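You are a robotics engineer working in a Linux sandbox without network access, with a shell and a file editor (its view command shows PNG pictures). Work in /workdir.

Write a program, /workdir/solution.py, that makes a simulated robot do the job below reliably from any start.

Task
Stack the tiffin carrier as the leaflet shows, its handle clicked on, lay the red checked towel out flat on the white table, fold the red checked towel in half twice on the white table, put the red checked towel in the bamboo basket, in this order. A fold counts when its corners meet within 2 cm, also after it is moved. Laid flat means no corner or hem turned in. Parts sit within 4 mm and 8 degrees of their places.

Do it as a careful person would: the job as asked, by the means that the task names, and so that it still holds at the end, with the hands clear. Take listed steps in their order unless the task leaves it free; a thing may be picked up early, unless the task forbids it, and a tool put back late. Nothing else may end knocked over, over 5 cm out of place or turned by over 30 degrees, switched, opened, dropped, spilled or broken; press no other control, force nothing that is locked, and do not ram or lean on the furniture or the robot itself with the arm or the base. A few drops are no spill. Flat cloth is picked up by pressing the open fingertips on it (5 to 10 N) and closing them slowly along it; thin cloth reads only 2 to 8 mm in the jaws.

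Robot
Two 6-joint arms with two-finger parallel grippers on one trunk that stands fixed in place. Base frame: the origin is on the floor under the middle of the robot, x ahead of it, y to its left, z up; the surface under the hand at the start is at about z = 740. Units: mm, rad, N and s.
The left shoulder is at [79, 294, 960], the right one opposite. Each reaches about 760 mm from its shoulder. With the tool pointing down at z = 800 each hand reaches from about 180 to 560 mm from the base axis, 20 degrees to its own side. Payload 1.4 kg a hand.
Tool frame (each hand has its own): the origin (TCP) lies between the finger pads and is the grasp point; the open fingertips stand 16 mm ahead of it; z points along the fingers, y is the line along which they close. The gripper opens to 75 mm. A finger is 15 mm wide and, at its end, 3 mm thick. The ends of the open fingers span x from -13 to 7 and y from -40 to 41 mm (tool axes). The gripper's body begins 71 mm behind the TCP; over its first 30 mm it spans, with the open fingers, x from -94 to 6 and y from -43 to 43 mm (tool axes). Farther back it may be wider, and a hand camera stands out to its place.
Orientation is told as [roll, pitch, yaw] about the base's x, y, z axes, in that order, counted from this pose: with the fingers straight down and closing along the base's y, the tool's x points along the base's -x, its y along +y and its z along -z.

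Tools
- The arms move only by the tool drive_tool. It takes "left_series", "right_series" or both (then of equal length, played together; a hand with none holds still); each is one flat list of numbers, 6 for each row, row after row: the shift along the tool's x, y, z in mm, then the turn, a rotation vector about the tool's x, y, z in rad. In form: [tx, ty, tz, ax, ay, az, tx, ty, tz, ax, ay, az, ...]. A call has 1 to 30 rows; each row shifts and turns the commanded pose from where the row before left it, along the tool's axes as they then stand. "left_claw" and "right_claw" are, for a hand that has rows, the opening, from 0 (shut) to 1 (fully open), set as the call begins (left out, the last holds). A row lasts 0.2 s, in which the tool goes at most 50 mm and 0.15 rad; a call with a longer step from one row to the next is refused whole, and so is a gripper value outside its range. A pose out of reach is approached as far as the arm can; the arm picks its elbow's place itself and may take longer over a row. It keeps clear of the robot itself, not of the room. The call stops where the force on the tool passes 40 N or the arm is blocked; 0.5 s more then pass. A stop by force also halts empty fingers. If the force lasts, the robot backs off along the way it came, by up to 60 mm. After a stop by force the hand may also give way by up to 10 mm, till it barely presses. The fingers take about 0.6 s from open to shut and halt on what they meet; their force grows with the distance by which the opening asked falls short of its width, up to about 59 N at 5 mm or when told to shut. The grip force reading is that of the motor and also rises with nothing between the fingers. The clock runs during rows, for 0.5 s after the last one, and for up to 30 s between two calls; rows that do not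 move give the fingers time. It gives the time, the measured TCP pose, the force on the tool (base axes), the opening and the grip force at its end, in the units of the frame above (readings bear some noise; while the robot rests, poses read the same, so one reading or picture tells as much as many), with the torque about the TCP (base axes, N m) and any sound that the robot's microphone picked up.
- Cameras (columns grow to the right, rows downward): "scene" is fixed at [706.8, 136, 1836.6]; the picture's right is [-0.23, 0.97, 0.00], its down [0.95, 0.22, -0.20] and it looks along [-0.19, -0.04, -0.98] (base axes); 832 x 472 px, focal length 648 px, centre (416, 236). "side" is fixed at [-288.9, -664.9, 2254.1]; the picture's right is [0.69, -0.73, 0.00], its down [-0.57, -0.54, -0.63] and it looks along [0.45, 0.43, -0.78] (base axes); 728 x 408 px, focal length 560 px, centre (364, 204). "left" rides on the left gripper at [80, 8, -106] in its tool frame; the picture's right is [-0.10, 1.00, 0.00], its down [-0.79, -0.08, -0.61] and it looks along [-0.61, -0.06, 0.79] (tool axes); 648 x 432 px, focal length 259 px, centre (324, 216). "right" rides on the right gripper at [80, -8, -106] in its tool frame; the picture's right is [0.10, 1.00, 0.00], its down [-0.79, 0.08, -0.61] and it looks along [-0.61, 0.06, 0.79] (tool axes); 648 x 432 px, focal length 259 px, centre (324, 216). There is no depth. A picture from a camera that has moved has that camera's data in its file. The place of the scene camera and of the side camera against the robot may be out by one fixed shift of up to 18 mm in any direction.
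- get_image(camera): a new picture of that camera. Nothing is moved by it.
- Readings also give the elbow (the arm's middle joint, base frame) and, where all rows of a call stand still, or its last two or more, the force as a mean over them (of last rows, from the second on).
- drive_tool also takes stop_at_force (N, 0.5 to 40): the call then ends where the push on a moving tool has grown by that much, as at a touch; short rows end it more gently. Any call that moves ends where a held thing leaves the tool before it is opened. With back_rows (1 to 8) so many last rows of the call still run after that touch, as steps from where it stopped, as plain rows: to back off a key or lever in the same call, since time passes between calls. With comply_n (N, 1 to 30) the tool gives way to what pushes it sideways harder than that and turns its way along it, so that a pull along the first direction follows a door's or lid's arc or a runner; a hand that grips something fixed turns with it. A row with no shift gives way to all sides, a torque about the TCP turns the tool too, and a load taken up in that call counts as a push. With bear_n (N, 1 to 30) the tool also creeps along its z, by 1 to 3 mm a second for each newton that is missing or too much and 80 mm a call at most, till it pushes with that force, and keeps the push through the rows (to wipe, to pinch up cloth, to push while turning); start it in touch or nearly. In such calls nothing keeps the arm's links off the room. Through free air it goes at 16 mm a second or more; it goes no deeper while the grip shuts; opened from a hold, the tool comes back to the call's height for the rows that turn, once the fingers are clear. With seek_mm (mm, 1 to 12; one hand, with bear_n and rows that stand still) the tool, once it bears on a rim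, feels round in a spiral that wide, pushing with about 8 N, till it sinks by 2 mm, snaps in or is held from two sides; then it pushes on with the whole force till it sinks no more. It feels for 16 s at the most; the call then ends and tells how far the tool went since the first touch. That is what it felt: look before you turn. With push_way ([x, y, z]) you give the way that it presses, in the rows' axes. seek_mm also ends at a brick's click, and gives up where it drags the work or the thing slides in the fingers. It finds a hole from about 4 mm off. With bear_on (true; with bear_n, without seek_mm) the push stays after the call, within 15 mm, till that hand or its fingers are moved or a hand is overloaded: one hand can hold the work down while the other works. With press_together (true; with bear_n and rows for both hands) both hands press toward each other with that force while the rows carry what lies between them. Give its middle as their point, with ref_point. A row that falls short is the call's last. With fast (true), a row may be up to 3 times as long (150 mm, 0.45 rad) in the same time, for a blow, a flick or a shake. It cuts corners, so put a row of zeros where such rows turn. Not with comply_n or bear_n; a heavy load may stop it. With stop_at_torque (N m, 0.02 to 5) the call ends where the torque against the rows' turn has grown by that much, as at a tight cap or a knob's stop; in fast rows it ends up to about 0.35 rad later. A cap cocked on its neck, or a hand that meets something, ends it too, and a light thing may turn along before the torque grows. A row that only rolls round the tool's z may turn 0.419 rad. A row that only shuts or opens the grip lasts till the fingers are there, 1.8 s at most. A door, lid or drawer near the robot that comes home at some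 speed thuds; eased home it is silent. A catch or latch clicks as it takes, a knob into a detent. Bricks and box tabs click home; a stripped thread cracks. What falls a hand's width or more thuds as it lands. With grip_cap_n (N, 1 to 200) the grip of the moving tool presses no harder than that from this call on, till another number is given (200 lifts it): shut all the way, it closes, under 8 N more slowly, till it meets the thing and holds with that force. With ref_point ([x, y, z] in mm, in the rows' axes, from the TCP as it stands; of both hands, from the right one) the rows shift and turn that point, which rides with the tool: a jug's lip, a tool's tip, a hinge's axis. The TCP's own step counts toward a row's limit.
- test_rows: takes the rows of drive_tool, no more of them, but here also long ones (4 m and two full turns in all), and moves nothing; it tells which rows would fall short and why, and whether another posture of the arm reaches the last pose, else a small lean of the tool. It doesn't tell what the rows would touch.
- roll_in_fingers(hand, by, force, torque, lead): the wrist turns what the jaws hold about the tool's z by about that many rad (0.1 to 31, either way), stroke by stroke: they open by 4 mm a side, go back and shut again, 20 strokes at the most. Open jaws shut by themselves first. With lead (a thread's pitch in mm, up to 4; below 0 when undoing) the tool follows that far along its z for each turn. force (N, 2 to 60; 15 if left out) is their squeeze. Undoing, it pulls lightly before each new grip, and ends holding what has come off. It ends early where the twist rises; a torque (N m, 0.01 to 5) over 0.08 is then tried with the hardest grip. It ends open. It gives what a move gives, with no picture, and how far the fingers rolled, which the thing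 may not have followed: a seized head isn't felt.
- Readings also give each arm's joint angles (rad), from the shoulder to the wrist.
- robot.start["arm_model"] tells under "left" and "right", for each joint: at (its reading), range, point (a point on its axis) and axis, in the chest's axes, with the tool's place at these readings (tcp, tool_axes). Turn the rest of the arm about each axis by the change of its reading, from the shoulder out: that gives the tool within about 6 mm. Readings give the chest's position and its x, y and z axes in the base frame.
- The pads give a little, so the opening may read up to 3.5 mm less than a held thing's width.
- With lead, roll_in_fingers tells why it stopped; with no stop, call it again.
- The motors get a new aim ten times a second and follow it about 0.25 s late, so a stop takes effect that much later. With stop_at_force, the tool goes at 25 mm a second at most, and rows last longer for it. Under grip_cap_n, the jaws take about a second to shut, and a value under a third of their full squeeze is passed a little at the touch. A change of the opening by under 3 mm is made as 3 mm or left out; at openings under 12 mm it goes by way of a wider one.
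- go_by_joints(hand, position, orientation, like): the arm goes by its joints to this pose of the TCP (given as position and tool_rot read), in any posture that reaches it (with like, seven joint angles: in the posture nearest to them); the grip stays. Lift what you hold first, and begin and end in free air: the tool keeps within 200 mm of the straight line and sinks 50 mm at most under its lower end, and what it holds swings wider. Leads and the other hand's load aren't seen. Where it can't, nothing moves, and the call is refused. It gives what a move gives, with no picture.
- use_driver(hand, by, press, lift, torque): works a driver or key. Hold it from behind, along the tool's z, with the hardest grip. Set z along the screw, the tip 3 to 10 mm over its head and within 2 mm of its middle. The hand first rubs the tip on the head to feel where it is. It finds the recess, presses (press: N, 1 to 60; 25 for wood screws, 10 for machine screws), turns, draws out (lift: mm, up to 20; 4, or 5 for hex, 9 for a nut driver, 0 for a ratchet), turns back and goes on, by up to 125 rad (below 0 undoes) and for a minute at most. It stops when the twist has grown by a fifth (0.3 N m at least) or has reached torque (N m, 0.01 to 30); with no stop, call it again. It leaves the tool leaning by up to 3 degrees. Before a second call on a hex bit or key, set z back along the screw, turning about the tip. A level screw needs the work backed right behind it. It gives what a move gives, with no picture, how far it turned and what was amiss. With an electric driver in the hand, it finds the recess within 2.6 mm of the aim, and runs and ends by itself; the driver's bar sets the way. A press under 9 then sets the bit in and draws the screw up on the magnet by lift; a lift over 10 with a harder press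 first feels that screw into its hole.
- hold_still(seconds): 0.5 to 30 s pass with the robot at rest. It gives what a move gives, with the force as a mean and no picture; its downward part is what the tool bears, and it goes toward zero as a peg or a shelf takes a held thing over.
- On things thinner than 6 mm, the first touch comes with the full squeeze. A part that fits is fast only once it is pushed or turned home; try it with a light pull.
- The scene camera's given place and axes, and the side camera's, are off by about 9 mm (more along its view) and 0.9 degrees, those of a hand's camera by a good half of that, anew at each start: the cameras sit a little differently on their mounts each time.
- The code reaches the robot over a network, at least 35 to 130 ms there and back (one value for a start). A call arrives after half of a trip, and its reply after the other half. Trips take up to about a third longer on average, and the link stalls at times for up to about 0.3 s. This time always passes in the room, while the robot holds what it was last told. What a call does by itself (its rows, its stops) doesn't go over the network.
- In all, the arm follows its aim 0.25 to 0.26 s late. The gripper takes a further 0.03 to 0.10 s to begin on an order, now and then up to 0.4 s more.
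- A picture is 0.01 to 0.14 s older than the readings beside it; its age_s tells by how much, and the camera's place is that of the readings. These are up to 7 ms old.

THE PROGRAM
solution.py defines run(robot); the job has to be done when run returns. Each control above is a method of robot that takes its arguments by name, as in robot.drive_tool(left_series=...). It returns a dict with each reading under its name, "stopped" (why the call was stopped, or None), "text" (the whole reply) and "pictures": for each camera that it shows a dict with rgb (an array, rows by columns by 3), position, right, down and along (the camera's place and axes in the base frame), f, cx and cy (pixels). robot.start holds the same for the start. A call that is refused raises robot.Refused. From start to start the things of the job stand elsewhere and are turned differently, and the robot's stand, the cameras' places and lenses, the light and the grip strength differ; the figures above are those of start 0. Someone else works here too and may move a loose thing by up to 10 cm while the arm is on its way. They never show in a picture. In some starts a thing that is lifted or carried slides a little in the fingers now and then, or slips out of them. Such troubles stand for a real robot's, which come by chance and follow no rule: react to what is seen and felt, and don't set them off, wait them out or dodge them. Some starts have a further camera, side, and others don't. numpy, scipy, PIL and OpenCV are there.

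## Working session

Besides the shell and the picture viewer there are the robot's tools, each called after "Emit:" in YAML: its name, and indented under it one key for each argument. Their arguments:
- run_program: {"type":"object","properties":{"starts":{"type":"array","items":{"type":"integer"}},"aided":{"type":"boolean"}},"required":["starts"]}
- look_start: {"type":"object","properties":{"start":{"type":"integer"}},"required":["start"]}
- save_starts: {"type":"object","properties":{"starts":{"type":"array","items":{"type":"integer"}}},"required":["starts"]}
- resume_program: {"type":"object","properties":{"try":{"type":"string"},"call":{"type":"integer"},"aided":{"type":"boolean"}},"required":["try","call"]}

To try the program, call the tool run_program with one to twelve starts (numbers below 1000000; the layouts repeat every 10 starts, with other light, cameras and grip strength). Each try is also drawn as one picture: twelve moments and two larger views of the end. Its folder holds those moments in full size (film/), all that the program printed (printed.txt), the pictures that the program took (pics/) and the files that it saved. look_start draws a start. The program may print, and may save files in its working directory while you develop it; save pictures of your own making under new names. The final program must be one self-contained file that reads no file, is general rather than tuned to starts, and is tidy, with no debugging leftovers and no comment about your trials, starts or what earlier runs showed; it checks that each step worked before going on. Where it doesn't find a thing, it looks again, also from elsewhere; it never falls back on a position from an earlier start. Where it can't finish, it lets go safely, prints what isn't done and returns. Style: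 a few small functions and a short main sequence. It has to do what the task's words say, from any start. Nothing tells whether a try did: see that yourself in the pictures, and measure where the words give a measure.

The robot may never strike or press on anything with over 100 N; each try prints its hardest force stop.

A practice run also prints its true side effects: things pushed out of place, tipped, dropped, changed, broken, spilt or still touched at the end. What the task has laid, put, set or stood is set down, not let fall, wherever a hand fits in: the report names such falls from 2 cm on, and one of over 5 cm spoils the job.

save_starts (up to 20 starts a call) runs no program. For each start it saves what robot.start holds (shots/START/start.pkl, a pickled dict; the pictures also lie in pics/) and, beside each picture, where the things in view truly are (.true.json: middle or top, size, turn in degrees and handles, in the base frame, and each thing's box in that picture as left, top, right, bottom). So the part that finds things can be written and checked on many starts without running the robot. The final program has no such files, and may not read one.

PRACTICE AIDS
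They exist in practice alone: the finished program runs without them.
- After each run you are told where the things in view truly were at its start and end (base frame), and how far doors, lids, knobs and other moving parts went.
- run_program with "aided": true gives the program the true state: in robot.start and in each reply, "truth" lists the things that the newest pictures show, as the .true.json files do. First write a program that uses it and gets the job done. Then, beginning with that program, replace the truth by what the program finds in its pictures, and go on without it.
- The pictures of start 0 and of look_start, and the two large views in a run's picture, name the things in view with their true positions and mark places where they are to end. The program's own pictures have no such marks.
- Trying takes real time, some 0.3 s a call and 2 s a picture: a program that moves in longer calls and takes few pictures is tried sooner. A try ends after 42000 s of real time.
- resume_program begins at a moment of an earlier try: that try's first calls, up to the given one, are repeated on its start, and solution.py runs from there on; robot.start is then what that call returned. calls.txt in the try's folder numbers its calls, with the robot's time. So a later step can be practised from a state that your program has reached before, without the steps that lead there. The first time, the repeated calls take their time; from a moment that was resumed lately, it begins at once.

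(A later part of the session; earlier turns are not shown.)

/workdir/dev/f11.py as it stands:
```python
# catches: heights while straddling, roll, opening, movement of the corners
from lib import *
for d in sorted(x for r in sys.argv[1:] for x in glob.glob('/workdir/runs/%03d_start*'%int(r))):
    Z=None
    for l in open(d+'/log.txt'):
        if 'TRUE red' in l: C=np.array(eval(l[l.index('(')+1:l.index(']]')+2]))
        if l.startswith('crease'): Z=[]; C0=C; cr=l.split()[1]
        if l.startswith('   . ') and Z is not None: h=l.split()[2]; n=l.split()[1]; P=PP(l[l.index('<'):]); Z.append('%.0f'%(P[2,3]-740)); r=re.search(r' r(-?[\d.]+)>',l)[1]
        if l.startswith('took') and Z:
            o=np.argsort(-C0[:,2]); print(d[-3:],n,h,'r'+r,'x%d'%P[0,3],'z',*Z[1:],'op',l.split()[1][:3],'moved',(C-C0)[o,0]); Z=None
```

Emit:
run_program:
  starts: [108,109,110,111,112,113,114,115,116,117,126,124]
  aided: true

```text
start 108: the program ran to its end; ended at 1299 s after 939 calls; force stops 0; side effects: none; picture: runs/073_start108/film.png
truly, at the start (base frame, mm): tiffin frame middle [420.0, 350.0, 831.0], turned -90.0 degrees; rice tier middle [401.0, 11.0, 766.0], turned 113.0 degrees; rendang tier middle [413.0, 201.0, 766.0], turned 175.0 degrees; green bean tier middle [589.0, 351.0, 766.0], turned -97.0 degrees; tiffin lid middle [613.0, -6.0, 753.0], turned 4.0 degrees; tiffin handle middle [576.0, 161.0, 749.0], turned -82.0 degrees; red checked towel middle [498.0, -240.0, 765.0], its own corners [[575.0, -178.0, 751.0], [527.0, -248.0, 741.0], [424.0, -337.0, 741.0], [532.0, -185.0, 766.0]], 18% lying open; white table top [737.0, 340.0, 740.0], turned -90.0 degrees; towel basket top [479.0, 602.0, 744.0], turned -76.0 degrees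; bamboo basket middle [479.0, 602.0, 757.0], turned -76.0 degrees
truly, at the end (base frame, mm): tiffin frame middle [420.0, 350.0, 831.0], turned -90.0 degrees; rice tier middle [421.0, 351.0, 770.0], turned -90.0 degrees; rendang tier middle [420.0, 350.0, 816.0], turned 89.0 degrees; green bean tier middle [419.0, 351.0, 862.0], turned 89.0 degrees; tiffin lid middle [421.0, 352.0, 895.0], turned -16.0 degrees; tiffin handle middle [420.0, 350.0, 923.0], turned -91.0 degrees; red checked towel middle [467.0, 601.0, 748.0], its own corners [[405.0, 506.0, 752.0], [411.0, 507.0, 745.0], [409.0, 507.0, 754.0], [404.0, 507.0, 753.0]], 26% lying open; white table top [737.0, 340.0, 740.0], turned -90.0 degrees; towel basket top [479.0, 602.0, 744.0], turned -76.0 degrees; bamboo basket middle [479.0, 602.0, 757.0], turned -76.0 degrees

start 109: the program ran to its end; ended at 2324 s after 1562 calls; force stops 0; side effects: serbet is still touched; picture: runs/073_start109/film.png
truly, at the start (base frame, mm): tiffin frame middle [420.0, 250.0, 831.0], turned -90.0 degrees; rice tier middle [441.0, -83.0, 766.0], turned 21.0 degrees; rendang tier middle [404.0, 87.0, 766.0], turned 93.0 degrees; green bean tier middle [560.0, 250.0, 766.0], turned -90.0 degrees; tiffin lid middle [610.0, -94.0, 753.0], turned -95.0 degrees; tiffin handle middle [571.0, 71.0, 749.0], turned -92.0 degrees; red checked towel middle [569.0, -303.0, 762.0], its own corners [[670.0, -248.0, 750.0], [600.0, -325.0, 741.0], [478.0, -380.0, 741.0], [575.0, -252.0, 776.0]], 21% lying open; white table top [737.0, 240.0, 740.0], turned -90.0 degrees; towel basket top [465.0, 463.0, 744.0], turned -88.0 degrees; bamboo basket middle [465.0, 463.0, 757.0], turned -88.0 degrees
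truly, at the end (base frame, mm): tiffin frame middle [420.0, 250.0, 831.0], turned -90.0 degrees; rice tier middle [420.0, 250.0, 770.0], turned -90.0 degrees; rendang tier middle [421.0, 250.0, 816.0], turned 90.0 degrees; green bean tier middle [420.0, 251.0, 862.0], turned -89.0 degrees; tiffin lid middle [422.0, 250.0, 895.0], turned -96.0 degrees; tiffin handle middle [420.0, 250.0, 923.0], turned 90.0 degrees; red checked towel middle [255.0, -131.0, 1030.0], its own corners [[303.0, -186.0, 1107.0], [232.0, -129.0, 863.0], [282.0, 50.0, 1076.0], [262.0, -219.0, 999.0]], 21% lying open; white table top [737.0, 240.0, 740.0], turned -90.0 degrees; towel basket top [465.0, 463.0, 744.0], turned -88.0 degrees
      ^^^^^^^^^^^^^^^^^^^^^^^^^^^^^^
TimeoutError: time cap

start 110: the program ran to its end; ended at 2120 s after 1449 calls; force stops 0; side effects: serbet is still touched; picture: runs/073_start110/film.png
truly, at the start (base frame, mm): tiffin frame middle [387.0, 261.0, 831.0], turned 100.0 degrees; rice tier middle [437.0, -59.0, 766.0], turned -166.0 degrees; rendang tier middle [420.0, 98.0, 766.0], turned 180.0 degrees; green bean tier middle [529.0, 249.0, 766.0], turned -93.0 degrees; tiffin lid middle [610.0, -93.0, 753.0], turned -92.0 degrees; tiffin handle middle [571.0, 60.0, 749.0], turned -96.0 degrees; red checked towel middle [499.0, -306.0, 760.0], its own corners [[603.0, -285.0, 746.0], [523.0, -346.0, 741.0], [386.0, -353.0, 741.0], [516.0, -252.0, 784.0]], 20% lying open; white table top [737.0, 240.0, 740.0], turned -90.0 degrees; towel basket top [535.0, 496.0, 744.0], turned -93.0 degrees
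truly, at the end (base frame, mm): tiffin frame middle [387.0, 260.0, 831.0], turned 99.0 degrees; rice tier middle [387.0, 260.0, 770.0], turned 98.0 degrees; rendang tier middle [388.0, 259.0, 816.0], turned -82.0 degrees; green bean tier middle [388.0, 261.0, 862.0], turned -81.0 degrees; tiffin lid middle [388.0, 259.0, 895.0], turned -20.0 degrees; tiffin handle middle [387.0, 260.0, 923.0], turned 98.0 degrees; red checked towel middle [550.0, -80.0, 745.0], its own corners [[392.0, -220.0, 741.0], [410.0, 83.0, 758.0], [634.0, 61.0, 742.0], [635.0, -242.0, 742.0]], 75% lying open; white table top [737.0, 240.0, 740.0], turned -90.0 degrees; towel basket top [535.0, 496.0, 744.0], turned -93.0 degrees; leaflet middle [805.0, 174.0, 873.0], turned -96.0 degrees; banana leaf bundle middle [1055.0, -210.0, 752.0], turned -89.0 degrees; banana leaf bundle middle [1055.0, -210.0, 904.0], turned -91.0 degrees; bamboo basket middle [535.0, 496.0, 757.0], turned -93.0 degrees
      ^^^^^^^^^^^^^^^^^^^^^^^^^^^^^^
TimeoutError: time cap

start 111: the program ran to its end; ended at 2443 s after 1747 calls; force stops 0; side effects: serbet is still touched; picture: runs/073_start111/film.png
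truly, at the start (base frame, mm): tiffin frame middle [420.0, 300.0, 831.0], turned -90.0 degrees; rice tier middle [429.0, -43.0, 766.0], turned -1.0 degrees; rendang tier middle [434.0, 124.0, 766.0], turned 140.0 degrees; green bean tier middle [560.0, 300.0, 766.0], turned -90.0 degrees; tiffin lid middle [602.0, -73.0, 753.0], turned -126.0 degrees; tiffin handle middle [563.0, 105.0, 749.0], turned -87.0 degrees; red checked towel middle [536.0, -263.0, 761.0], its own corners [[626.0, -210.0, 749.0], [569.0, -285.0, 741.0], [440.0, -346.0, 741.0], [552.0, -217.0, 772.0]], 20% lying open; white table top [737.0, 290.0, 740.0], turned -90.0 degrees; towel basket top [497.0, 543.0, 744.0], turned -96.0 degrees; bamboo basket middle [497.0, 543.0, 757.0], turned -96.0 degrees
truly, at the end (base frame, mm): tiffin frame middle [417.0, 300.0, 831.0], turned -90.0 degrees; rice tier middle [417.0, 301.0, 770.0], turned -90.0 degrees; rendang tier middle [416.0, 300.0, 816.0], turned -90.0 degrees; green bean tier middle [417.0, 301.0, 862.0], turned -89.0 degrees; tiffin lid middle [419.0, 302.0, 895.0], turned -120.0 degrees; tiffin handle middle [417.0, 300.0, 923.0], turned -89.0 degrees; red checked towel middle [501.0, -56.0, 741.0], its own corners [[345.0, -231.0, 746.0], [679.0, -214.0, 744.0], [659.0, 121.0, 741.0], [330.0, 100.0, 753.0]], 100% lying open; white table top [737.0, 290.0, 740.0], turned -90.0 degrees; towel basket top [497.0, 543.0, 744.0], turned -96.0 degrees; bamboo basket middle [497.0, 543.0, 757.0], turned -96.0 degrees; banana leaf bundle middle [1055.0, -160.0, 752.0], turned -89.0 degrees; banana leaf bundle middle [1055.0, -160.0, 904.0], turned -91.0 degrees
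      ^^^^^^^^^^^^^^^^^^^^^^^^^^^^^^
TimeoutError: time cap

start 112: the program ran to its end; ended at 1577 s after 1150 calls; force stops 0; side effects: none; picture: runs/073_start112/film.png
truly, at the start (base frame, mm): tiffin frame middle [428.0, 251.0, 831.0], turned -90.0 degrees; rice tier middle [435.0, -61.0, 766.0], turned -174.0 degrees; rendang tier middle [440.0, 104.0, 766.0], turned 178.0 degrees; green bean tier middle [560.0, 250.0, 766.0], turned -90.0 degrees; tiffin lid middle [587.0, -80.0, 753.0], turned -93.0 degrees; tiffin handle middle [580.0, 66.0, 749.0], turned -93.0 degrees; red checked towel middle [528.0, -257.0, 761.0], its own corners [[620.0, -216.0, 749.0], [563.0, -285.0, 741.0], [431.0, -335.0, 741.0], [567.0, -179.0, 741.0]], 20% lying open; white table top [737.0, 240.0, 740.0], turned -90.0 degrees; towel basket top [486.0, 472.0, 744.0], turned -81.0 degrees; bamboo basket middle [486.0, 472.0, 757.0], turned -81.0 degrees
truly, at the end (base frame, mm): tiffin frame middle [428.0, 251.0, 831.0], turned -90.0 degrees; rice tier middle [429.0, 252.0, 770.0], turned 90.0 degrees; rendang tier middle [427.0, 251.0, 816.0], turned -90.0 degrees; green bean tier middle [427.0, 252.0, 862.0], turned -90.0 degrees; tiffin lid middle [429.0, 252.0, 895.0], turned 12.0 degrees; tiffin handle middle [428.0, 251.0, 923.0], turned -90.0 degrees; red checked towel middle [481.0, 468.0, 748.0], its own corners [[419.0, 372.0, 745.0], [414.0, 378.0, 747.0], [416.0, 376.0, 750.0], [426.0, 371.0, 745.0]], 26% lying open; white table top [737.0, 240.0, 740.0], turned -90.0 degrees; towel basket top [486.0, 472.0, 744.0], turned -81.0 degrees; bamboo basket middle [486.0, 472.0, 757.0], turned -81.0 degrees

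start 113: the program ran to its end; ended at 2428 s after 1712 calls; force stops 0; side effects: serbet is still touched; picture: runs/073_start113/film.png
truly, at the start (base frame, mm): tiffin frame middle [406.0, 300.0, 831.0], turned -87.0 degrees; rice tier middle [465.0, -51.0, 766.0], turned -87.0 degrees; rendang tier middle [434.0, 122.0, 766.0], turned 172.0 degrees; green bean tier middle [560.0, 300.0, 766.0], turned -90.0 degrees; tiffin lid middle [612.0, -50.0, 753.0], turned -156.0 degrees; tiffin handle middle [560.0, 119.0, 749.0], turned -102.0 degrees; red checked towel middle [473.0, -262.0, 759.0], its own corners [[576.0, -227.0, 747.0], [503.0, -283.0, 741.0], [353.0, -304.0, 741.0], [509.0, -190.0, 752.0]], 23% lying open; white table top [737.0, 290.0, 740.0], turned -90.0 degrees; towel basket top [479.0, 548.0, 744.0], turned -77.0 degrees; bamboo basket middle [479.0, 548.0, 757.0], turned -77.0 degrees
truly, at the end (base frame, mm): tiffin frame middle [405.0, 298.0, 831.0], turned -88.0 degrees; rice tier middle [405.0, 297.0, 770.0], turned 92.0 degrees; rendang tier middle [405.0, 297.0, 816.0], turned -87.0 degrees; green bean tier middle [405.0, 299.0, 862.0], turned 92.0 degrees; tiffin lid middle [406.0, 300.0, 895.0], turned -150.0 degrees; tiffin handle middle [405.0, 298.0, 923.0], turned -88.0 degrees; red checked towel middle [473.0, -165.0, 749.0], its own corners [[379.0, -54.0, 752.0], [443.0, -315.0, 782.0], [336.0, -190.0, 741.0], [580.0, -11.0, 776.0]], 46% lying open; white table top [737.0, 290.0, 740.0], turned -90.0 degrees; towel basket top [479.0, 548.0, 744.0], turned -77.0 degrees; leaflet middle [794.0, 265.0, 873.0], turned -85.0 degrees
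      ^^^^^^^^^^^^^^^^^^^^^^^^^^^^^^
TimeoutError: time cap

start 114: the program ran to its end; ended at 2328 s after 1623 calls; force stops 0; side effects: serbet is still touched; picture: runs/073_start114/film.png
truly, at the start (base frame, mm): tiffin frame middle [370.0, 300.0, 831.0], turned -90.0 degrees; rice tier middle [385.0, -10.0, 766.0], turned 180.0 degrees; rendang tier middle [397.0, 132.0, 766.0], turned 3.0 degrees; green bean tier middle [536.0, 322.0, 766.0], turned 177.0 degrees; tiffin lid middle [546.0, -29.0, 753.0], turned 178.0 degrees; tiffin handle middle [515.0, 167.0, 749.0], turned -86.0 degrees; red checked towel middle [442.0, -256.0, 762.0], its own corners [[532.0, -211.0, 754.0], [478.0, -286.0, 741.0], [331.0, -328.0, 741.0], [457.0, -193.0, 746.0]], 20% lying open; white table top [687.0, 290.0, 740.0], turned -90.0 degrees; towel basket top [441.0, 542.0, 744.0], turned -107.0 degrees; bamboo basket middle [441.0, 542.0, 757.0], turned -107.0 degrees
truly, at the end (base frame, mm): tiffin frame middle [369.0, 300.0, 831.0], turned -90.0 degrees; rice tier middle [369.0, 299.0, 770.0], turned -91.0 degrees; rendang tier middle [368.0, 300.0, 816.0], turned 90.0 degrees; green bean tier middle [368.0, 300.0, 862.0], turned 90.0 degrees; tiffin lid middle [368.0, 301.0, 895.0], turned 136.0 degrees; tiffin handle middle [369.0, 300.0, 923.0], turned -90.0 degrees; red checked towel middle [486.0, -47.0, 744.0], its own corners [[572.0, -225.0, 749.0], [568.0, 98.0, 758.0], [368.0, 129.0, 741.0], [373.0, -180.0, 754.0]], 74% lying open; white table top [687.0, 290.0, 740.0], turned -90.0 degrees; towel basket top [441.0, 542.0, 744.0], turned -107.0 degrees; bamboo basket middle [441.0, 542.0, 757.0], turned -107.0 degrees
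      ^^^^^^^^^^^^^^^^^^^^^^^^^^^^^^
TimeoutError: time cap

start 115: the program ran to its end; ended at 2645 s after 1970 calls; force stops 0; side effects: serbet is still touched; picture: runs/073_start115/film.png
truly, at the start (base frame, mm): tiffin frame middle [416.0, 352.0, 831.0], turned -90.0 degrees; rice tier middle [466.0, 29.0, 766.0], turned 1.0 degrees; rendang tier middle [439.0, 195.0, 766.0], turned 175.0 degrees; green bean tier middle [569.0, 353.0, 766.0], turned -97.0 degrees; tiffin lid middle [642.0, 22.0, 753.0], turned 119.0 degrees; tiffin handle middle [580.0, 185.0, 749.0], turned -99.0 degrees; red checked towel middle [466.0, -245.0, 760.0], its own corners [[522.0, -164.0, 751.0], [500.0, -269.0, 741.0], [382.0, -347.0, 741.0], [472.0, -179.0, 741.0]], 20% lying open; white table top [737.0, 340.0, 740.0], turned -90.0 degrees; towel basket top [479.0, 593.0, 744.0], turned -92.0 degrees; bamboo basket middle [479.0, 593.0, 757.0], turned -92.0 degrees
truly, at the end (base frame, mm): tiffin frame middle [410.0, 356.0, 831.0], turned -90.0 degrees; rice tier middle [410.0, 357.0, 770.0], turned -90.0 degrees; rendang tier middle [410.0, 356.0, 816.0], turned -90.0 degrees; green bean tier middle [410.0, 356.0, 862.0], turned -91.0 degrees; tiffin lid middle [412.0, 358.0, 895.0], turned 107.0 degrees; tiffin handle middle [410.0, 356.0, 923.0], turned 90.0 degrees; red checked towel middle [464.0, -190.0, 750.0], its own corners [[358.0, -276.0, 741.0], [443.0, -89.0, 741.0], [519.0, -5.0, 741.0], [472.0, -255.0, 741.0]], 41% lying open; white table top [737.0, 340.0, 740.0], turned -90.0 degrees; towel basket top [479.0, 593.0, 744.0], turned -92.0 degrees
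      ^^^^^^^^^^^^^^^^^^^^^^^^^^^^^^
TimeoutError: time cap

start 116: the program ran to its end; ended at 2123 s after 1423 calls; force stops 0; side effects: serbet is still touched; picture: runs/073_start116/film.png
truly, at the start (base frame, mm): tiffin frame middle [326.0, 352.0, 831.0], turned -95.0 degrees; rice tier middle [339.0, 7.0, 766.0], turned -149.0 degrees; rendang tier middle [348.0, 190.0, 766.0], turned -176.0 degrees; green bean tier middle [486.0, 340.0, 766.0], turned 1.0 degrees; tiffin lid middle [500.0, 25.0, 753.0], turned -90.0 degrees; tiffin handle middle [475.0, 195.0, 749.0], turned -85.0 degrees; red checked towel middle [387.0, -244.0, 758.0], its own corners [[506.0, -233.0, 748.0], [433.0, -285.0, 741.0], [258.0, -280.0, 741.0], [367.0, -119.0, 741.0]], 27% lying open; white table top [637.0, 340.0, 740.0], turned -90.0 degrees; towel basket top [391.0, 596.0, 744.0], turned -109.0 degrees; bamboo basket middle [391.0, 596.0, 757.0], turned -109.0 degrees
truly, at the end (base frame, mm): tiffin frame middle [326.0, 352.0, 831.0], turned -95.0 degrees; rice tier middle [325.0, 353.0, 770.0], turned -95.0 degrees; rendang tier middle [325.0, 353.0, 816.0], turned -95.0 degrees; green bean tier middle [325.0, 353.0, 862.0], turned 85.0 degrees; tiffin lid middle [326.0, 353.0, 895.0], turned -99.0 degrees; tiffin handle middle [326.0, 352.0, 923.0], turned 85.0 degrees; red checked towel middle [353.0, -215.0, 752.0], its own corners [[357.0, -224.0, 743.0], [421.0, -294.0, 764.0], [325.0, -96.0, 745.0], [324.0, -95.0, 740.0]], 36% lying open; white table top [637.0, 340.0, 740.0], turned -90.0 degrees; towel basket top [391.0, 596.0, 744.0], turned -109.0 degrees
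      ^^^^^^^^^^^^^^^^^^^^^^^^^^^^^^
TimeoutError: time cap

start 117: the program ran to its end; ended at 2235 s after 1616 calls; force stops 0; side effects: serbet is still touched; picture: runs/073_start117/film.png
truly, at the start (base frame, mm): tiffin frame middle [398.0, 264.0, 831.0], turned 178.0 degrees; rice tier middle [411.0, -41.0, 766.0], turned -170.0 degrees; rendang tier middle [420.0, 107.0, 766.0], turned -171.0 degrees; green bean tier middle [573.0, 303.0, 766.0], turned -81.0 degrees; tiffin lid middle [587.0, -45.0, 753.0], turned -84.0 degrees; tiffin handle middle [572.0, 103.0, 749.0], turned -108.0 degrees; red checked towel middle [567.0, -236.0, 762.0], its own corners [[655.0, -186.0, 747.0], [591.0, -258.0, 741.0], [456.0, -296.0, 741.0], [591.0, -181.0, 769.0]], 20% lying open; white table top [737.0, 290.0, 740.0], turned -90.0 degrees; towel basket top [452.0, 534.0, 744.0], turned -92.0 degrees; bamboo basket middle [452.0, 534.0, 757.0], turned -92.0 degrees
truly, at the end (base frame, mm): tiffin frame middle [398.0, 262.0, 831.0], turned 178.0 degrees; rice tier middle [397.0, 261.0, 770.0], turned 178.0 degrees; rendang tier middle [397.0, 261.0, 816.0], turned 178.0 degrees; green bean tier middle [399.0, 263.0, 862.0], turned -1.0 degrees; tiffin lid middle [399.0, 260.0, 895.0], turned -46.0 degrees; tiffin handle middle [398.0, 262.0, 923.0], turned 179.0 degrees; red checked towel middle [542.0, -73.0, 745.0], its own corners [[393.0, -233.0, 741.0], [440.0, 83.0, 762.0], [615.0, 89.0, 744.0], [629.0, -237.0, 743.0]], 70% lying open; white table top [737.0, 290.0, 740.0], turned -90.0 degrees; towel basket top [452.0, 534.0, 744.0], turned -92.0 degrees; leaflet middle [811.0, 247.0, 873.0], turned -101.0 degrees
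      ^^^^^^^^^^^^^^^^^^^^^^^^^^^^^^
TimeoutError: time cap

start 126: the program ran to its end; ended at 2179 s after 1509 calls; force stops 0; side effects: serbet is still touched; picture: runs/073_start126/film.png
truly, at the start (base frame, mm): tiffin frame middle [326.0, 352.0, 831.0], turned -95.0 degrees; rice tier middle [339.0, 7.0, 766.0], turned -149.0 degrees; rendang tier middle [348.0, 190.0, 766.0], turned -176.0 degrees; green bean tier middle [486.0, 340.0, 766.0], turned 1.0 degrees; tiffin lid middle [500.0, 25.0, 753.0], turned -90.0 degrees; tiffin handle middle [475.0, 195.0, 749.0], turned -85.0 degrees; red checked towel middle [387.0, -244.0, 758.0], its own corners [[506.0, -233.0, 748.0], [433.0, -285.0, 741.0], [258.0, -280.0, 741.0], [367.0, -119.0, 741.0]], 27% lying open; white table top [637.0, 340.0, 740.0], turned -90.0 degrees; towel basket top [391.0, 596.0, 744.0], turned -109.0 degrees; bamboo basket middle [391.0, 596.0, 757.0], turned -109.0 degrees
truly, at the end (base frame, mm): tiffin frame middle [323.0, 352.0, 831.0], turned -98.0 degrees; rice tier middle [324.0, 352.0, 770.0], turned -98.0 degrees; rendang tier middle [322.0, 352.0, 816.0], turned -98.0 degrees; green bean tier middle [322.0, 352.0, 862.0], turned 83.0 degrees; tiffin lid middle [323.0, 353.0, 895.0], turned -99.0 degrees; tiffin handle middle [323.0, 352.0, 923.0], turned 82.0 degrees; red checked towel middle [446.0, -2.0, 749.0], its own corners [[252.0, -100.0, 743.0], [535.0, -184.0, 770.0], [496.0, 105.0, 758.0], [387.0, 94.0, 753.0]], 65% lying open; white table top [637.0, 340.0, 740.0], turned -90.0 degrees; towel basket top [391.0, 596.0, 744.0], turned -109.0 degrees; leaflet middle [764.0, 318.0, 873.0], turned -85.0 degrees; banana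 leaf bundle middle [955.0, -110.0, 752.0], turned -89.0 degrees; banana leaf bundle middle [955.0, -110.0, 904.0], turned -91.0 degrees
      ^^^^^^^^^^^^^^^^^^^^^^^^^^^^^^
TimeoutError: time cap

start 124: the program ran to its end; ended at 2319 s after 1703 calls; force stops 0; side effects: serbet is still touched; picture: runs/073_start124/film.png
truly, at the start (base frame, mm): tiffin frame middle [370.0, 300.0, 831.0], turned -90.0 degrees; rice tier middle [385.0, -10.0, 766.0], turned 180.0 degrees; rendang tier middle [397.0, 132.0, 766.0], turned 3.0 degrees; green bean tier middle [536.0, 322.0, 766.0], turned 177.0 degrees; tiffin lid middle [546.0, -29.0, 753.0], turned 178.0 degrees; tiffin handle middle [515.0, 167.0, 749.0], turned -86.0 degrees; red checked towel middle [442.0, -256.0, 762.0], its own corners [[532.0, -211.0, 754.0], [478.0, -286.0, 741.0], [331.0, -328.0, 741.0], [457.0, -193.0, 746.0]], 20% lying open; white table top [687.0, 290.0, 740.0], turned -90.0 degrees; towel basket top [441.0, 542.0, 744.0], turned -107.0 degrees; bamboo basket middle [441.0, 542.0, 757.0], turned -107.0 degrees
truly, at the end (base frame, mm): tiffin frame middle [368.0, 299.0, 831.0], turned -91.0 degrees; rice tier middle [369.0, 298.0, 770.0], turned -91.0 degrees; rendang tier middle [367.0, 299.0, 816.0], turned 89.0 degrees; green bean tier middle [367.0, 298.0, 862.0], turned -91.0 degrees; tiffin lid middle [366.0, 300.0, 895.0], turned 142.0 degrees; tiffin handle middle [368.0, 299.0, 923.0], turned -90.0 degrees; red checked towel middle [392.0, -47.0, 743.0], its own corners [[319.0, -214.0, 741.0], [330.0, 116.0, 747.0], [329.0, 117.0, 750.0], [318.0, -209.0, 743.0]], 48% lying open; white table top [687.0, 290.0, 740.0], turned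 -90.0 degrees; towel basket top [441.0, 542.0, 744.0], turned -107.0 degrees; bamboo basket middle [441.0, 542.0, 757.0], turned -107.0 degrees
      ^^^^^^^^^^^^^^^^^^^^^^^^^^^^^^
TimeoutError: time cap
```

```bash
cd /workdir/dev; python3 f10.py 73 2>&1 | head -120; echo; python3 f11.py 73 2>&1 | head -60
```

```text
073:108@825 
    w3.3 H -12,-12,-1 > D16 -4,-2 0,-3 12,-5 z7 
    t3.3 H -10,-9,-6 > D9 -3,-1 -1,-6 -1,0 z9 | D8 [169,167 s3 c79 a2,2] 
    t4.4 H -12,-12,-7 BASKET D10 -5,0 -4,-1 2,0 z9 [169,164 s4 c73 a3,2] 
073:109@909 
    w3.5 H -8,-12,1 > D15 -4,0 -4,6 1,14 z3 
    t3.0 H -42,-42,-42 > D61 -40,32 -40,35 -43,44 z2 | D61 [170,179 s16 c58 a15,15] t1.9 t1.9 t1.9 t2.4 X fingers do not cat
073:111@664 X fingers do not cat
073:111@1165 
    w3.3 H -14,-11,-3 > D18 -7,4 2,-3 10,-3 z6 
    t3.4 H -11,-10,-9 > D9 -5,2 -3,-4 -3,3 z8 | D9 [165,163 s18 c79 a5,4] 
    t3.0 H -34,-35,-36 > D46 -33,17 -33,14 -37,28 z9 | D46 [166,170 s21 c77 a15,12] X corners of the sec
073:112@1033 
    w3.6 H -6,-10,0 > D10 -2,2 -2,4 8,1 z6 
    t5.3 H -9,-11,-7 > D6 -3,2 -1,-3 1,3 z6 | D7 [170,169 s4 c78 a2,1] 
    t3.1 H -8,-9,-2 BASKET D14 -2,2 3,-4 10,-5 z5 [170,165 s5 c75 a-2,-1] 
073:114@669 
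    w3.6 H -8,-8,-2 X nd has not got to 
073:114@1286 X fingers do not cat
073:115@1790 
    w3.1 H 15,27,41 > D44 4,-5 20,0 37,-5 z25 
    t3.1 H 42,32,40 > D37 31,-20 35,-10 36,-6 z10 | D37 [177,165 s10 c80 a11,7] t1.8 t1.8 t1.8 t1.8 X fingers do not cat
073:116@617 
    w3.5 H -8,-7,2 X nd has not got to 
073:116@1229 
    w3.5 H -14,-19,-6 X nd has not got to 
073:117@629 
    w3.8 H -5,27,36 > D47 0,1 31,-2 46,-3 z15 
    t3.3 H -5,28,35 > D40 0,-2 30,0 38,-6 z14 | D40 [179,167 s5 c78 a2,0] 
    t3.6 H -5,27,35 > D38 2,-2 27,0 34,-7 z22 | D38 [172,167 s8 c78 a2,0] 
    t4.2 H -7,27,34 BASKET D49 -6,2 31,3 43,-6 z1 [192,167 s3 c78 a1,1] X towel's corners ha
073:124@568 
    w3.9 H -8,-7,-2 X nd has not got to 
073:124@1176 
    w3.9 H -16,-18,-12 X nd has not got to 
073:124@1696 
073:126@801 
    w3.6 H -6,-4,0 X nd has not got to 
073:126@1348 
    w3.6 H -12,-11,-2 X nd has not got to 

108 872 l r-0.1 x467 z 22 9 9 10 op 3.3 moved [5 4 3 3]
108 919 l r0.3 x457 z 20 9 9 10 op 4.4 moved [1 1 1 2]
109 960 l r3.2 x483 z 23 9 7 7 op 3.0 moved [31  6  5  5]
109 1004 l r3.2 x479 z 23 10 9 7 op 1.9 moved [-1 -1  6 -1]
109 1019 l r3.3 x477 z 21 8 7 7 op 1.9 moved [-1 -1 -1 -2]
109 1035 l r3.6 x477 z 17 9 6 6 5 op 1.9 moved [0 0 0 0]
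109 1051 l r3.8 x479 z 16 6 4 4 5 op 2.4 moved [0 1 4 1]
109 1066 l r3.5 x478 z 17 4 4 4 op 2.4 moved [-1 -1  3 -1]
111 1212 l r-0.4 x472 z 24 12 10 9 op 3.4 moved [ 2  1  0 -1]
111 1255 l r-0.1 x461 z 22 10 9 11 op 3.0 moved [26  2  1  1]
112 1083 l r-0.4 x471 z 26 18 22 18 10 7 8 op 5.3 moved [2 2 2 2]
112 1130 l r0.1 x458 z 22 11 10 11 op 3.1 moved [2 1 1 2]
115 1838 l r-0.0 x445 z 21 11 11 14 op 3.1 moved [ 7  8 19 -6]
115 1881 l r0.2 x450 z 23 11 11 11 op 1.8 moved [ 0  6 -1  0]
115 1898 l r-0.0 x446 z 22 10 9 9 op 1.8 moved [-2 -2 -2  0]
115 1915 l r0.2 x447 z 18 9 7 7 op 1.8 moved [0 0 0 0]
115 1930 l r-0.4 x446 z 17 6 6 5 op 1.8 moved [-1  0  0  0]
115 1945 l r-0.1 x441 z 15 6 5 5 op 2.3 moved [-1 -2 -1 -1]
117 683 l r0.1 x463 z 31 18 18 14 10 9 9 op 3.3 moved [0 0 0 0]
117 738 l r-0.1 x461 z 22 10 10 7 op 3.6 moved [0 0 0 0]
117 787 l r0.1 x457 z 20 8 7 7 8 9 9 11 op 4.2 moved [ 0  1 -1 -1]
```

```bash
cd /workdir/dev; for s in 108 109 110 111 112 113 114 115 116 117 124 126; do echo == $s; awk '/^   \. /{n=$2} /^TROUBLE/{print n, substr($0,9,130)}' ../runs/073_start$s/log.txt | head -14; done
```

```text
== 108
66 stopped in row 5 (left hand): the held thing left the tool; the commanded pose is now the measured one (stack_carrier put_on take 
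115 the fingers did not close on the rendang tier properly (stack_carrier put_on take)
166 the rendang tier is not in the hand as it should be (stack_carrier put_on take check_hold)
== 109
1069 the fingers do not catch the folded towel (fold_again lift_by_crease)
1118 the towel has slipped out (lay_flat unfold trail carry)
== 110
571 stopped in row 2 (left hand): the held thing left the tool; the commanded pose is now the measured one (lay_flat unfold spread par
909 the towel is out of the left hand's reach (lay_flat take_hem pinch)
== 111
346 the towel is not where it was (lay_flat take_hem pinch look_closer)
684 the fingers do not catch both layers of the towel (fold_again raise_ridge)
871 the left hand is blocked (lay_flat take_hem pinch gather straddle move settle)
1287 the corners of the second fold do not meet (fold_again)
== 112
262 stopped in row 5 (left hand): the held thing left the tool; the commanded pose is now the measured one (stack_carrier put_on trave
426 the fingers do not catch the towel (lay_flat unfold pinch)
== 113
38 stopped in row 1 (left hand): the held thing left the tool; the commanded pose is now the measured one (stack_carrier put_on take 
1544 the towel is not where it was (fold_once <genexpr> look_closer)
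1581 a hand has not got to its place (lay_flat unfold trail carry drive play)
== 114
71 stopped in row 5 (left hand): the held thing left the tool; the commanded pose is now the measured one (stack_carrier put_on take 
151 stopped in row 5 (left hand): the held thing left the tool; the commanded pose is now the measured one (stack_carrier put_on take 
232 stopped in row 7 (left hand): the held thing left the tool; the commanded pose is now the measured one (stack_carrier put_on trave
699 a hand has not got to its place (fold_again lay_quarters lay_over_edge carry drive play)
841 a hand has not got to its place (lay_flat take_hem pinch gather straddle travel run drive play)
882 stopped in row 9 (left hand): the held thing left the tool; the commanded pose is now the measured one (lay_flat unfold spread car
939 stopped in row 8 (left hand): the held thing left the tool; the commanded pose is now the measured one (lay_flat unfold spread car
986 stopped in row 2 (right hand): the held thing left the tool; the commanded pose is now the measured one (lay_flat unfold spread pa
1305 the fingers do not catch both layers of the towel (fold_again raise_ridge)
== 115
132 the rice tier does not go onto the rods (stack_carrier put_on thread)
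1446 the corners of the first fold do not meet (fold_once)
1948 the fingers do not catch the folded towel (fold_again lift_by_crease)
== 116
649 a hand has not got to its place (fold_again lay_quarters lay_over_edge carry drive play)
1263 a hand has not got to its place (fold_again lay_quarters lay_over_edge carry drive play)
== 117
800 the towel's corners have come apart (put_in_basket)
== 124
596 a hand has not got to its place (fold_again lay_quarters lay_over_edge carry drive play)
1204 a hand has not got to its place (fold_again lay_quarters lay_over_edge carry drive play)
1305 a hand has not got to its place (lay_flat unfold trail carry drive play)
== 126
37 stopped in row 5 (left hand): the held thing left the tool; the commanded pose is now the measured one (stack_carrier put_on take 
380 a hand has not got to its place (lay_flat spread carry drive play)
829 a hand has not got to its place (fold_again lay_quarters lay_over_edge carry drive play)
1377 a hand has not got to its place (fold_again lay_quarters lay_over_edge carry drive play)
```

```bash
cd /workdir/dev; for s in 116 124 126 114; do echo == $s; grep -n -B6 "TROUBLE a hand has not got" ../runs/073_start$s/log.txt | cut -c1-330 | head -30; done | head -90
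```

```text
== 116
1090-   look 647 right
1091-   . 648 r t880 n19 <158.8 48.3 927.7 | y86.7 p-4.9 r20.6> F [-0.1,-0.5,-1.0] op 3.50
1092-      TRUE red checked towel ([[199,-26,786],[183,-32,776],[180,-29,777],[180,-35,788]],06,952)
1093-   . 649 r t882 n21 <155.6 50.2 866.8 | y87.5 p-5.5 r20.4> F [0.5,-0.8,4.1] op 3.50
1094-   !! 649 {'right hand out of reach, approached as far as the arm can': "row 5 (row 5: the arm would meet the robot's body; short by 9.0 mm and 0.0 rad)"} True
1095-      TRUE red checked towel ([[180,-12,727],[168,-11,723],[166,-9,724],[164,-10,743]],07,893)
1096:TROUBLE a hand has not got to its place (fold_again lay_quarters lay_over_edge carry drive play)
--
2153-   look 1261 right
2154-   . 1262 r t1828 n19 <164.5 48.5 931.8 | y87.3 p-5.3 r20.7> F [0.1,0.1,-1.0] op 3.50
2155-      TRUE red checked towel ([[194,-16,777],[184,-25,781],[178,-49,801],[206,-1,786]],07,955)
2156-   . 1263 r t1830 n20 <163.9 50.1 858.2 | y87.9 p-5.5 r20.8> F [2.1,3.3,0.6] op 3.50
2157-   !! 1263 {'right hand out of reach, approached as far as the arm can': "row 5 (row 5: the arm would meet the robot's body; short by 7.0 mm and 0.0 rad)"} True
2158-      TRUE red checked towel ([[186,-6,700],[178,-17,705],[167,-44,725],[199,2,711]],09,881)
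2159:TROUBLE a hand has not got to its place (fold_again lay_quarters lay_over_edge carry drive play)
== 124
974-   look 594 right
975-   . 595 r t744 n18 <169.2 48.3 929.5 | y87.6 p-5.6 r13.8> F [-0.2,-1.2,-0.3] op 3.50
976-      TRUE red checked towel ([[181,-22,794],[179,-20,784],[203,-6,783],[212,8,785]],07,957)
977-   . 596 r t746 n23 <165.7 50.3 857.4 | y88.3 p-5.4 r13.8> F [0.1,0.0,0.4] op 3.50
978-   !! 596 {'right hand out of reach, approached as far as the arm can': "row 5 (row 5: the arm would meet the robot's body; short by 7.0 mm and 0.0 rad)"} True
979-      TRUE red checked towel ([[177,-14,719],[180,-13,710],[199,4,706],[207,13,711]],08,885)
980:TROUBLE a hand has not got to its place (fold_again lay_quarters lay_over_edge carry drive play)
--
1947-   look 1202 right
1948-   . 1203 r t1598 n19 <168.9 47.5 933.2 | y87.3 p-5.3 r21.0> F [0.5,-0.3,-0.6] op 3.50
1949-      TRUE red checked towel ([[209,11,779],[208,-3,784],[200,-8,797],[221,17,782]],07,957)
1950-   . 1204 r t1600 n24 <166.4 50.3 857.2 | y87.9 p-5.3 r20.8> F [0.2,-0.3,0.6] op 3.50
1951-   !! 1204 {'right hand out of reach, approached as far as the arm can': "row 6 (row 6: the arm would meet the robot's body; short by 10.0 mm and 0.0 rad)"} True
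1952-      TRUE red checked towel ([[200,10,701],[197,1,704],[194,-4,719],[213,14,705]],07,881)
1953:TROUBLE a hand has not got to its place (fold_again lay_quarters lay_over_edge carry drive play)
--
2116-      TRUE red checked towel ([[594,137,755],[565,-72,741],[596,-171,741],[506,77,741]],0.3,774)
2117-   look 1304 right
2118-gather right <541.0 -32.2 756.6 | y104.3 p-45.8 r0.0> 51.00 2.00 1304
2119-   . 1305 r t1751 n30 <436.8 -20.3 1125.4 | y28.2 p-38.1 r6.7> F [1.0,-0.5,-0.6] op 2.00
2120-   !! 1305 {'right hand out of reach, approached as far as the arm can': 'row 22 (row 22: joint 4 at its end (1 is at the shoulder); short by 8.0 mm and 0.035 rad)'} True
2121-      TRUE red checked towel ([[467,16,931],[388,-20,1021],[429,-73,966],[461,-9,1008]],0.11,1139)
2122:TROUBLE a hand has not got to its place (lay_flat unfold trail carry drive play)
== 126
642-   look 379 left
643-gather left <316.5 67.6 759.3 | y-90.6 p-4.6 r0.0> 46.00 2.60 379
644-   . 380 l t510 n17 <315.8 71.3 745.3 | y-90.5 p-4.7 r-0.4> F [-1.9,1.8,-1.0] op 2.60
645-   . 380 r t510 n17 <310.1 -169.5 763.8 | y88.8 p-0.2 r0.1> F [-0.3,-0.2,-0.8] op 2.70
646-   !! 380 {'left hand out of reach, approached as far as the arm can': 'row 1 (row 1: the arm would meet the other arm; short by 17.0 mm and 0.017 rad)'} True
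647-      TRUE red checked towel ([[322,60,744],[520,112,755],[529,-186,743],[307,-194,748]],0.66,778)
648:TROUBLE a hand has not got to its place (lay_flat spread carry drive play)
--
1350-   look 827 right
1351-   . 828 r t1147 n19 <155.9 49.4 929.2 | y87.4 p-5.1 r20.5> F [1.3,0.5,0.3] op 3.60
1352-      TRUE red checked towel ([[201,-11,783],[193,-18,783],[189,-23,791],[213,8,785]],06,954)
1353-   . 829 r t1149 n21 <153.8 49.7 865.8 | y87.8 p-5.7 r20.8> F [2.5,2.2,5.3] op 3.60
1354-   !! 829 {'right hand out of reach, approached as far as the arm can': "row 5 (row 5: the arm would meet the robot's body; short by 11.0 mm and 0.0 rad)"} True
1355-      TRUE red checked towel ([[189,-9,732],[184,-7,732],[187,-20,753],[199,-2,735]],08,892)
1356:TROUBLE a hand has not got to its place (fold_again lay_quarters lay_over_edge carry drive play)
--
2311-   look 1375 right
2312-   . 1376 r t1944 n19 <164.2 47.1 926.5 | y87.1 p-4.8 r20.6> F [0.6,0.4,0.3] op 3.40
2313-      TRUE red checked towel ([[211,-8,778],[214,0,786],[177,-38,798],[196,-8,785]],07,951)
2314-   . 1377 r t1946 n20 <160.6 51.9 859.6 | y87.8 p-5.6 r20.3> F [3.0,4.0,0.4] op 3.40
2315-   !! 1377 {'right hand out of reach, approached as far as the arm can': "row 5 (row 5: the arm would meet the robot's body; short by 9.0 mm and 0.0 rad)"} True
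2316-      TRUE red checked towel ([[198,-3,708],[204,1,717],[171,-20,725],[178,5,713]],07,884)
2317:TROUBLE a hand has not got to its place (fold_again lay_quarters lay_over_edge carry drive play)
== 114
1104-   look 697 right
1105-   . 698 r t939 n19 <165.1 48.6 928.1 | y87.5 p-5.2 r17.1> F [-1.8,-0.6,-1.5] op 3.60
1106-      TRUE red checked towel ([[181,-30,794],[183,-21,785],[216,6,780],[219,11,785]],07,955)
1107-   . 699 r t941 n23 <163.4 50.3 857.2 | y87.9 p-5.4 r17.3> F [0.4,0.1,0.0] op 3.60
1108-   !! 699 {'right hand out of reach, approached as far as the arm can': "row 5 (row 5: the arm would meet the robot's body; short by 7.0 mm and 0.0 rad)"} True
1109-      TRUE red checked towel ([[180,-21,719],[184,-12,711],[206,7,706],[211,12,711]],08,883)
1110:TROUBLE a hand has not got to its place (fold_again lay_quarters lay_over_edge carry drive play)
--
1359-gather right <325.2 -155.0 757.6 | y88.2 p0.0 r0.0> 46.00 2.30 838
1360-   . 839 l t1158 n10 <335.6 77.7 846.7 | y-37.3 p11.2 r-0.2> F [-4.5,2.9,-0.4] op 0.00
1361-   look 840 left
1362-close 840 ([301.6,111.6] 0.72)
1363-   . 841 l t1160 n9 <334.5 81.4 832.5 | y-46.4 p10.0 r-0.6> F [0.5,-0.8,-0.4] op 45.50
1364-   !! 841 {'left hand out of reach, approached as far as the arm can': 'row 3 (row 3: the arm would meet the other arm; short by 6.0 mm and 0.105 rad)'} True
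1365:TROUBLE a hand has not got to its place (lay_flat take_hem pinch gather straddle travel run drive play)
```

```bash
cd /workdir; wc -l src/*; cat src/20*.py 2>/dev/null | head -330
```

```text
    92 src/10_geometry.py
   115 src/20_model.py
   248 src/30_view.py
   188 src/40_arm.py
   306 src/50_parts.py
   401 src/60_tiffin.py
   322 src/70_cloth.py
   406 src/80_towel.py
    72 src/90_main.py
  2150 total
# ---------------------------------------------------------------- the arms' build

UPPER_ARM, FOREARM, FOREARM_BEND = 264.0, 252.24, 0.2402
JOINT_LOW = np.array([-2.58, -1.53, 0.40, -1.535, -1.535, -2.059])
JOINT_HIGH = np.array([2.58, 2.059, 3.054, 1.535, 1.535, 2.059])
TIP = np.array([5.0, 0.0, 16.0])            # the fingertips, in the tool frame

# What separates the true pose from the reading: six joint offsets, the sag of joints 2 to 5 (rad per
# N m), and the misplacements of camera and shoulder. Typical values, and how far they may be off.
FAULTS = np.r_[np.zeros(6), 0.0007, 0.0007, 0.008, 0.005, np.zeros(6), 0, 0, 0, 0, -0.019, 0]
FAULT_SPREAD = np.r_[0.008, 0.008, 0.008, 0.04, 0.04, 0.04, 0.0002, 0.0002, 0.002, 0.002,
                     4, 3.5, 8, 0.008, 0.008, 0.008, 10, 4, 7, 0.005, 0.005, 0.003]
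PLAY = np.array([0.0014, 0.0002, 0, 0, 0.0004, 0.0005])
STIFFNESS = np.array([80, 80, 80, 10, 10, 10])      # N m per rad


class Linkage:
    """The kinematics of one arm, with its faults as far as they are known."""

    def __init__(self, name):
        self.name = name
        self.side = 1 if name == "left" else -1
        self.base = np.array([60.0, 300.0 * self.side, 960.0])
        self.mount = shift(79.7, 7.4 * self.side, -106.2) @ turn("z", np.pi / 2 + 0.098 * self.side) @ turn("x", -0.6585)
        self.faults = FAULTS.copy()
        self.held, self.hold = None, np.eye(4)      # the part in the hand, and the tool's pose in its axes

    def links(self, q):
        """The frames after each joint, and last the tool's."""
        first = shift(self.base) @ turn("z", q[0])
        second = first @ shift(20, 0, 0) @ turn("y", q[1])
        third = second @ shift(0, 0, UPPER_ARM) @ turn("y", q[2] - FOREARM_BEND)
        fourth = third @ shift(0, 0, FOREARM) @ turn("y", q[3] + FOREARM_BEND - np.pi)
        fifth = fourth @ shift(0, 0, -74) @ turn("x", q[4])
        sixth = fifth @ turn("z", q[5])
        return np.array([first, second, third, fourth, fifth, sixth, sixth @ DOWN @ shift(44, 0, 166.3)])

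    def joints(self, pose):
        """The joint angles for a tool pose; an elbow angle below its range means out of reach."""
        wrist = apply(pose, [-44, 0, -166.3]) - self.base
        swing = bearing(wrist)
        m = turn("z", -swing) @ pose @ DOWN
        pitch, roll, spin = np.arctan2(m[0, 2], m[2, 2]), -np.arcsin(np.clip(m[1, 2], -1, 1)), np.arctan2(m[1, 0], m[1, 1])
        out, up = norm(wrist[:2]) + 74 * np.sin(pitch) - 20, wrist[2] + 74 * np.cos(pitch)
        bend = np.arccos(np.clip((out ** 2 + up ** 2 - UPPER_ARM ** 2 - FOREARM ** 2) / (2 * UPPER_ARM * FOREARM), -1, 1))
        shoulder = np.arctan2(out, up) - np.arctan2(FOREARM * np.sin(bend), UPPER_ARM + FOREARM * np.cos(bend))
        elbow = bend + FOREARM_BEND
        return np.array([swing, shoulder, elbow, np.pi + pitch - shoulder - elbow, roll, spin])

    def spine(self, pose):
        """Points along the middle of forearm, wrist and gripper."""
        at = self.links(self.joints(pose))[:, :3, 3]
        return np.vstack([np.linspace(at[2], at[3], 6), np.linspace(at[4], apply(pose, [-44, 0, -80]), 3)])

    def weight_torques(self, q):
        frames = self.links(q)
        at = frames[:, :3, 3]
        centres = np.array([*(at[1:4] + at[2:5]) / 2, at[4] - 60 * frames[4, :3, 2], (frames[6] @ inv(self.hold))[:3, 3]])
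        weights = np.outer([12.8, 10.8, 7.8, 7.8, self.held.weight if self.held else 0], -UP)
        axes = [frames[0, :3, 1]] * 3 + [frames[3, :3, 0]]
        return np.array([np.cross(centres[j:] - at[j + 1], weights[j:]).sum(0) @ axes[j] for j in range(4)]) / 1000

    def winding(self, q, force):
        """The step of the command by which the fingertips push straight down with this force, and do not slide."""
        frames = self.links(q)
        levers = np.cross(frames[range(6), :3, [2, 1, 1, 1, 0, 2]], apply(frames[6], TIP) - frames[:6, :3, 3])[:, 2] / 1000
        return step_between(frames[6], self.links(q - force * levers / STIFFNESS)[6])

    @staticmethod
    def joint_errors(torques, faults):
        loaded_play = np.array([0, 0, 0.002, 0.003]) * np.tanh(torques / 0.05)
        return faults[:6] + np.r_[0, faults[6:10] * torques + loaded_play, 0]

    def shoulder_error(self, faults):
        return shift(self.base) @ step_pose(faults[16:]) @ shift(-self.base)

    def true_pose(self, q, torques, faults):
        return self.shoulder_error(faults) @ self.links(q + self.joint_errors(torques, faults))[-1]

    def motor_angles(self, pose):
        """What the motors must read for the tool to be truly at this pose."""
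        q = self.joints(inv(self.shoulder_error(self.faults)) @ pose)
        return q - self.joint_errors(self.weight_torques(q), self.faults)

    def unloaded_angles(self, pose):
        return self.joints(inv(self.shoulder_error(self.faults)) @ pose) - self.faults[:6]

    def leeway(self, pose):
        """How far the joints stay from their ends at this pose; below 0 it is out of reach."""
        q = self.unloaded_angles(pose)
        return min((q - JOINT_LOW).min(), (JOINT_HIGH - q).min())

    def comfortable(self, pose):
        return self.leeway(pose) > 0.1 and self.unloaded_angles(pose)[2] > 0.7

    def leaning(self, point, lean=0.0, spin=0.0, roll=0.0):
        """The tool at a point, its fingers leaning away from the shoulder."""
        away = bearing(np.asarray(point) - self.base)
        return shift(point) @ turn("z", away) @ turn("y", -lean) @ turn("x", roll) @ turn("z", spin) @ DOWN

    def easy(self, point, spin=0.0, roll=0.0, least=0.0):
        """The most upright pose at a point that the arm reaches in comfort."""
        for lean in np.arange(least, 1.5, 0.05):
            pose = self.leaning(point, lean, spin, roll)
            if self.comfortable(pose):
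                return pose
        raise Trouble(f"a place is out of the {self.name} hand's reach")

    def eased(self, pose, elbow=0.0):
        """A pose, tipped away from the shoulder by the little that may be needed to reach it with the elbow bent so far."""
        pivot = shift(pose[:3, 3]) @ turn("z", bearing(pose[:3, 3] - self.base))
        tipped = (pivot @ turn("y", -lean) @ inv(pivot) @ pose for lean in np.arange(0, 0.25, 0.04))
        return next((option for option in tipped if self.leeway(option) > 0.08 and self.unloaded_angles(option)[2] > elbow), pose)
```

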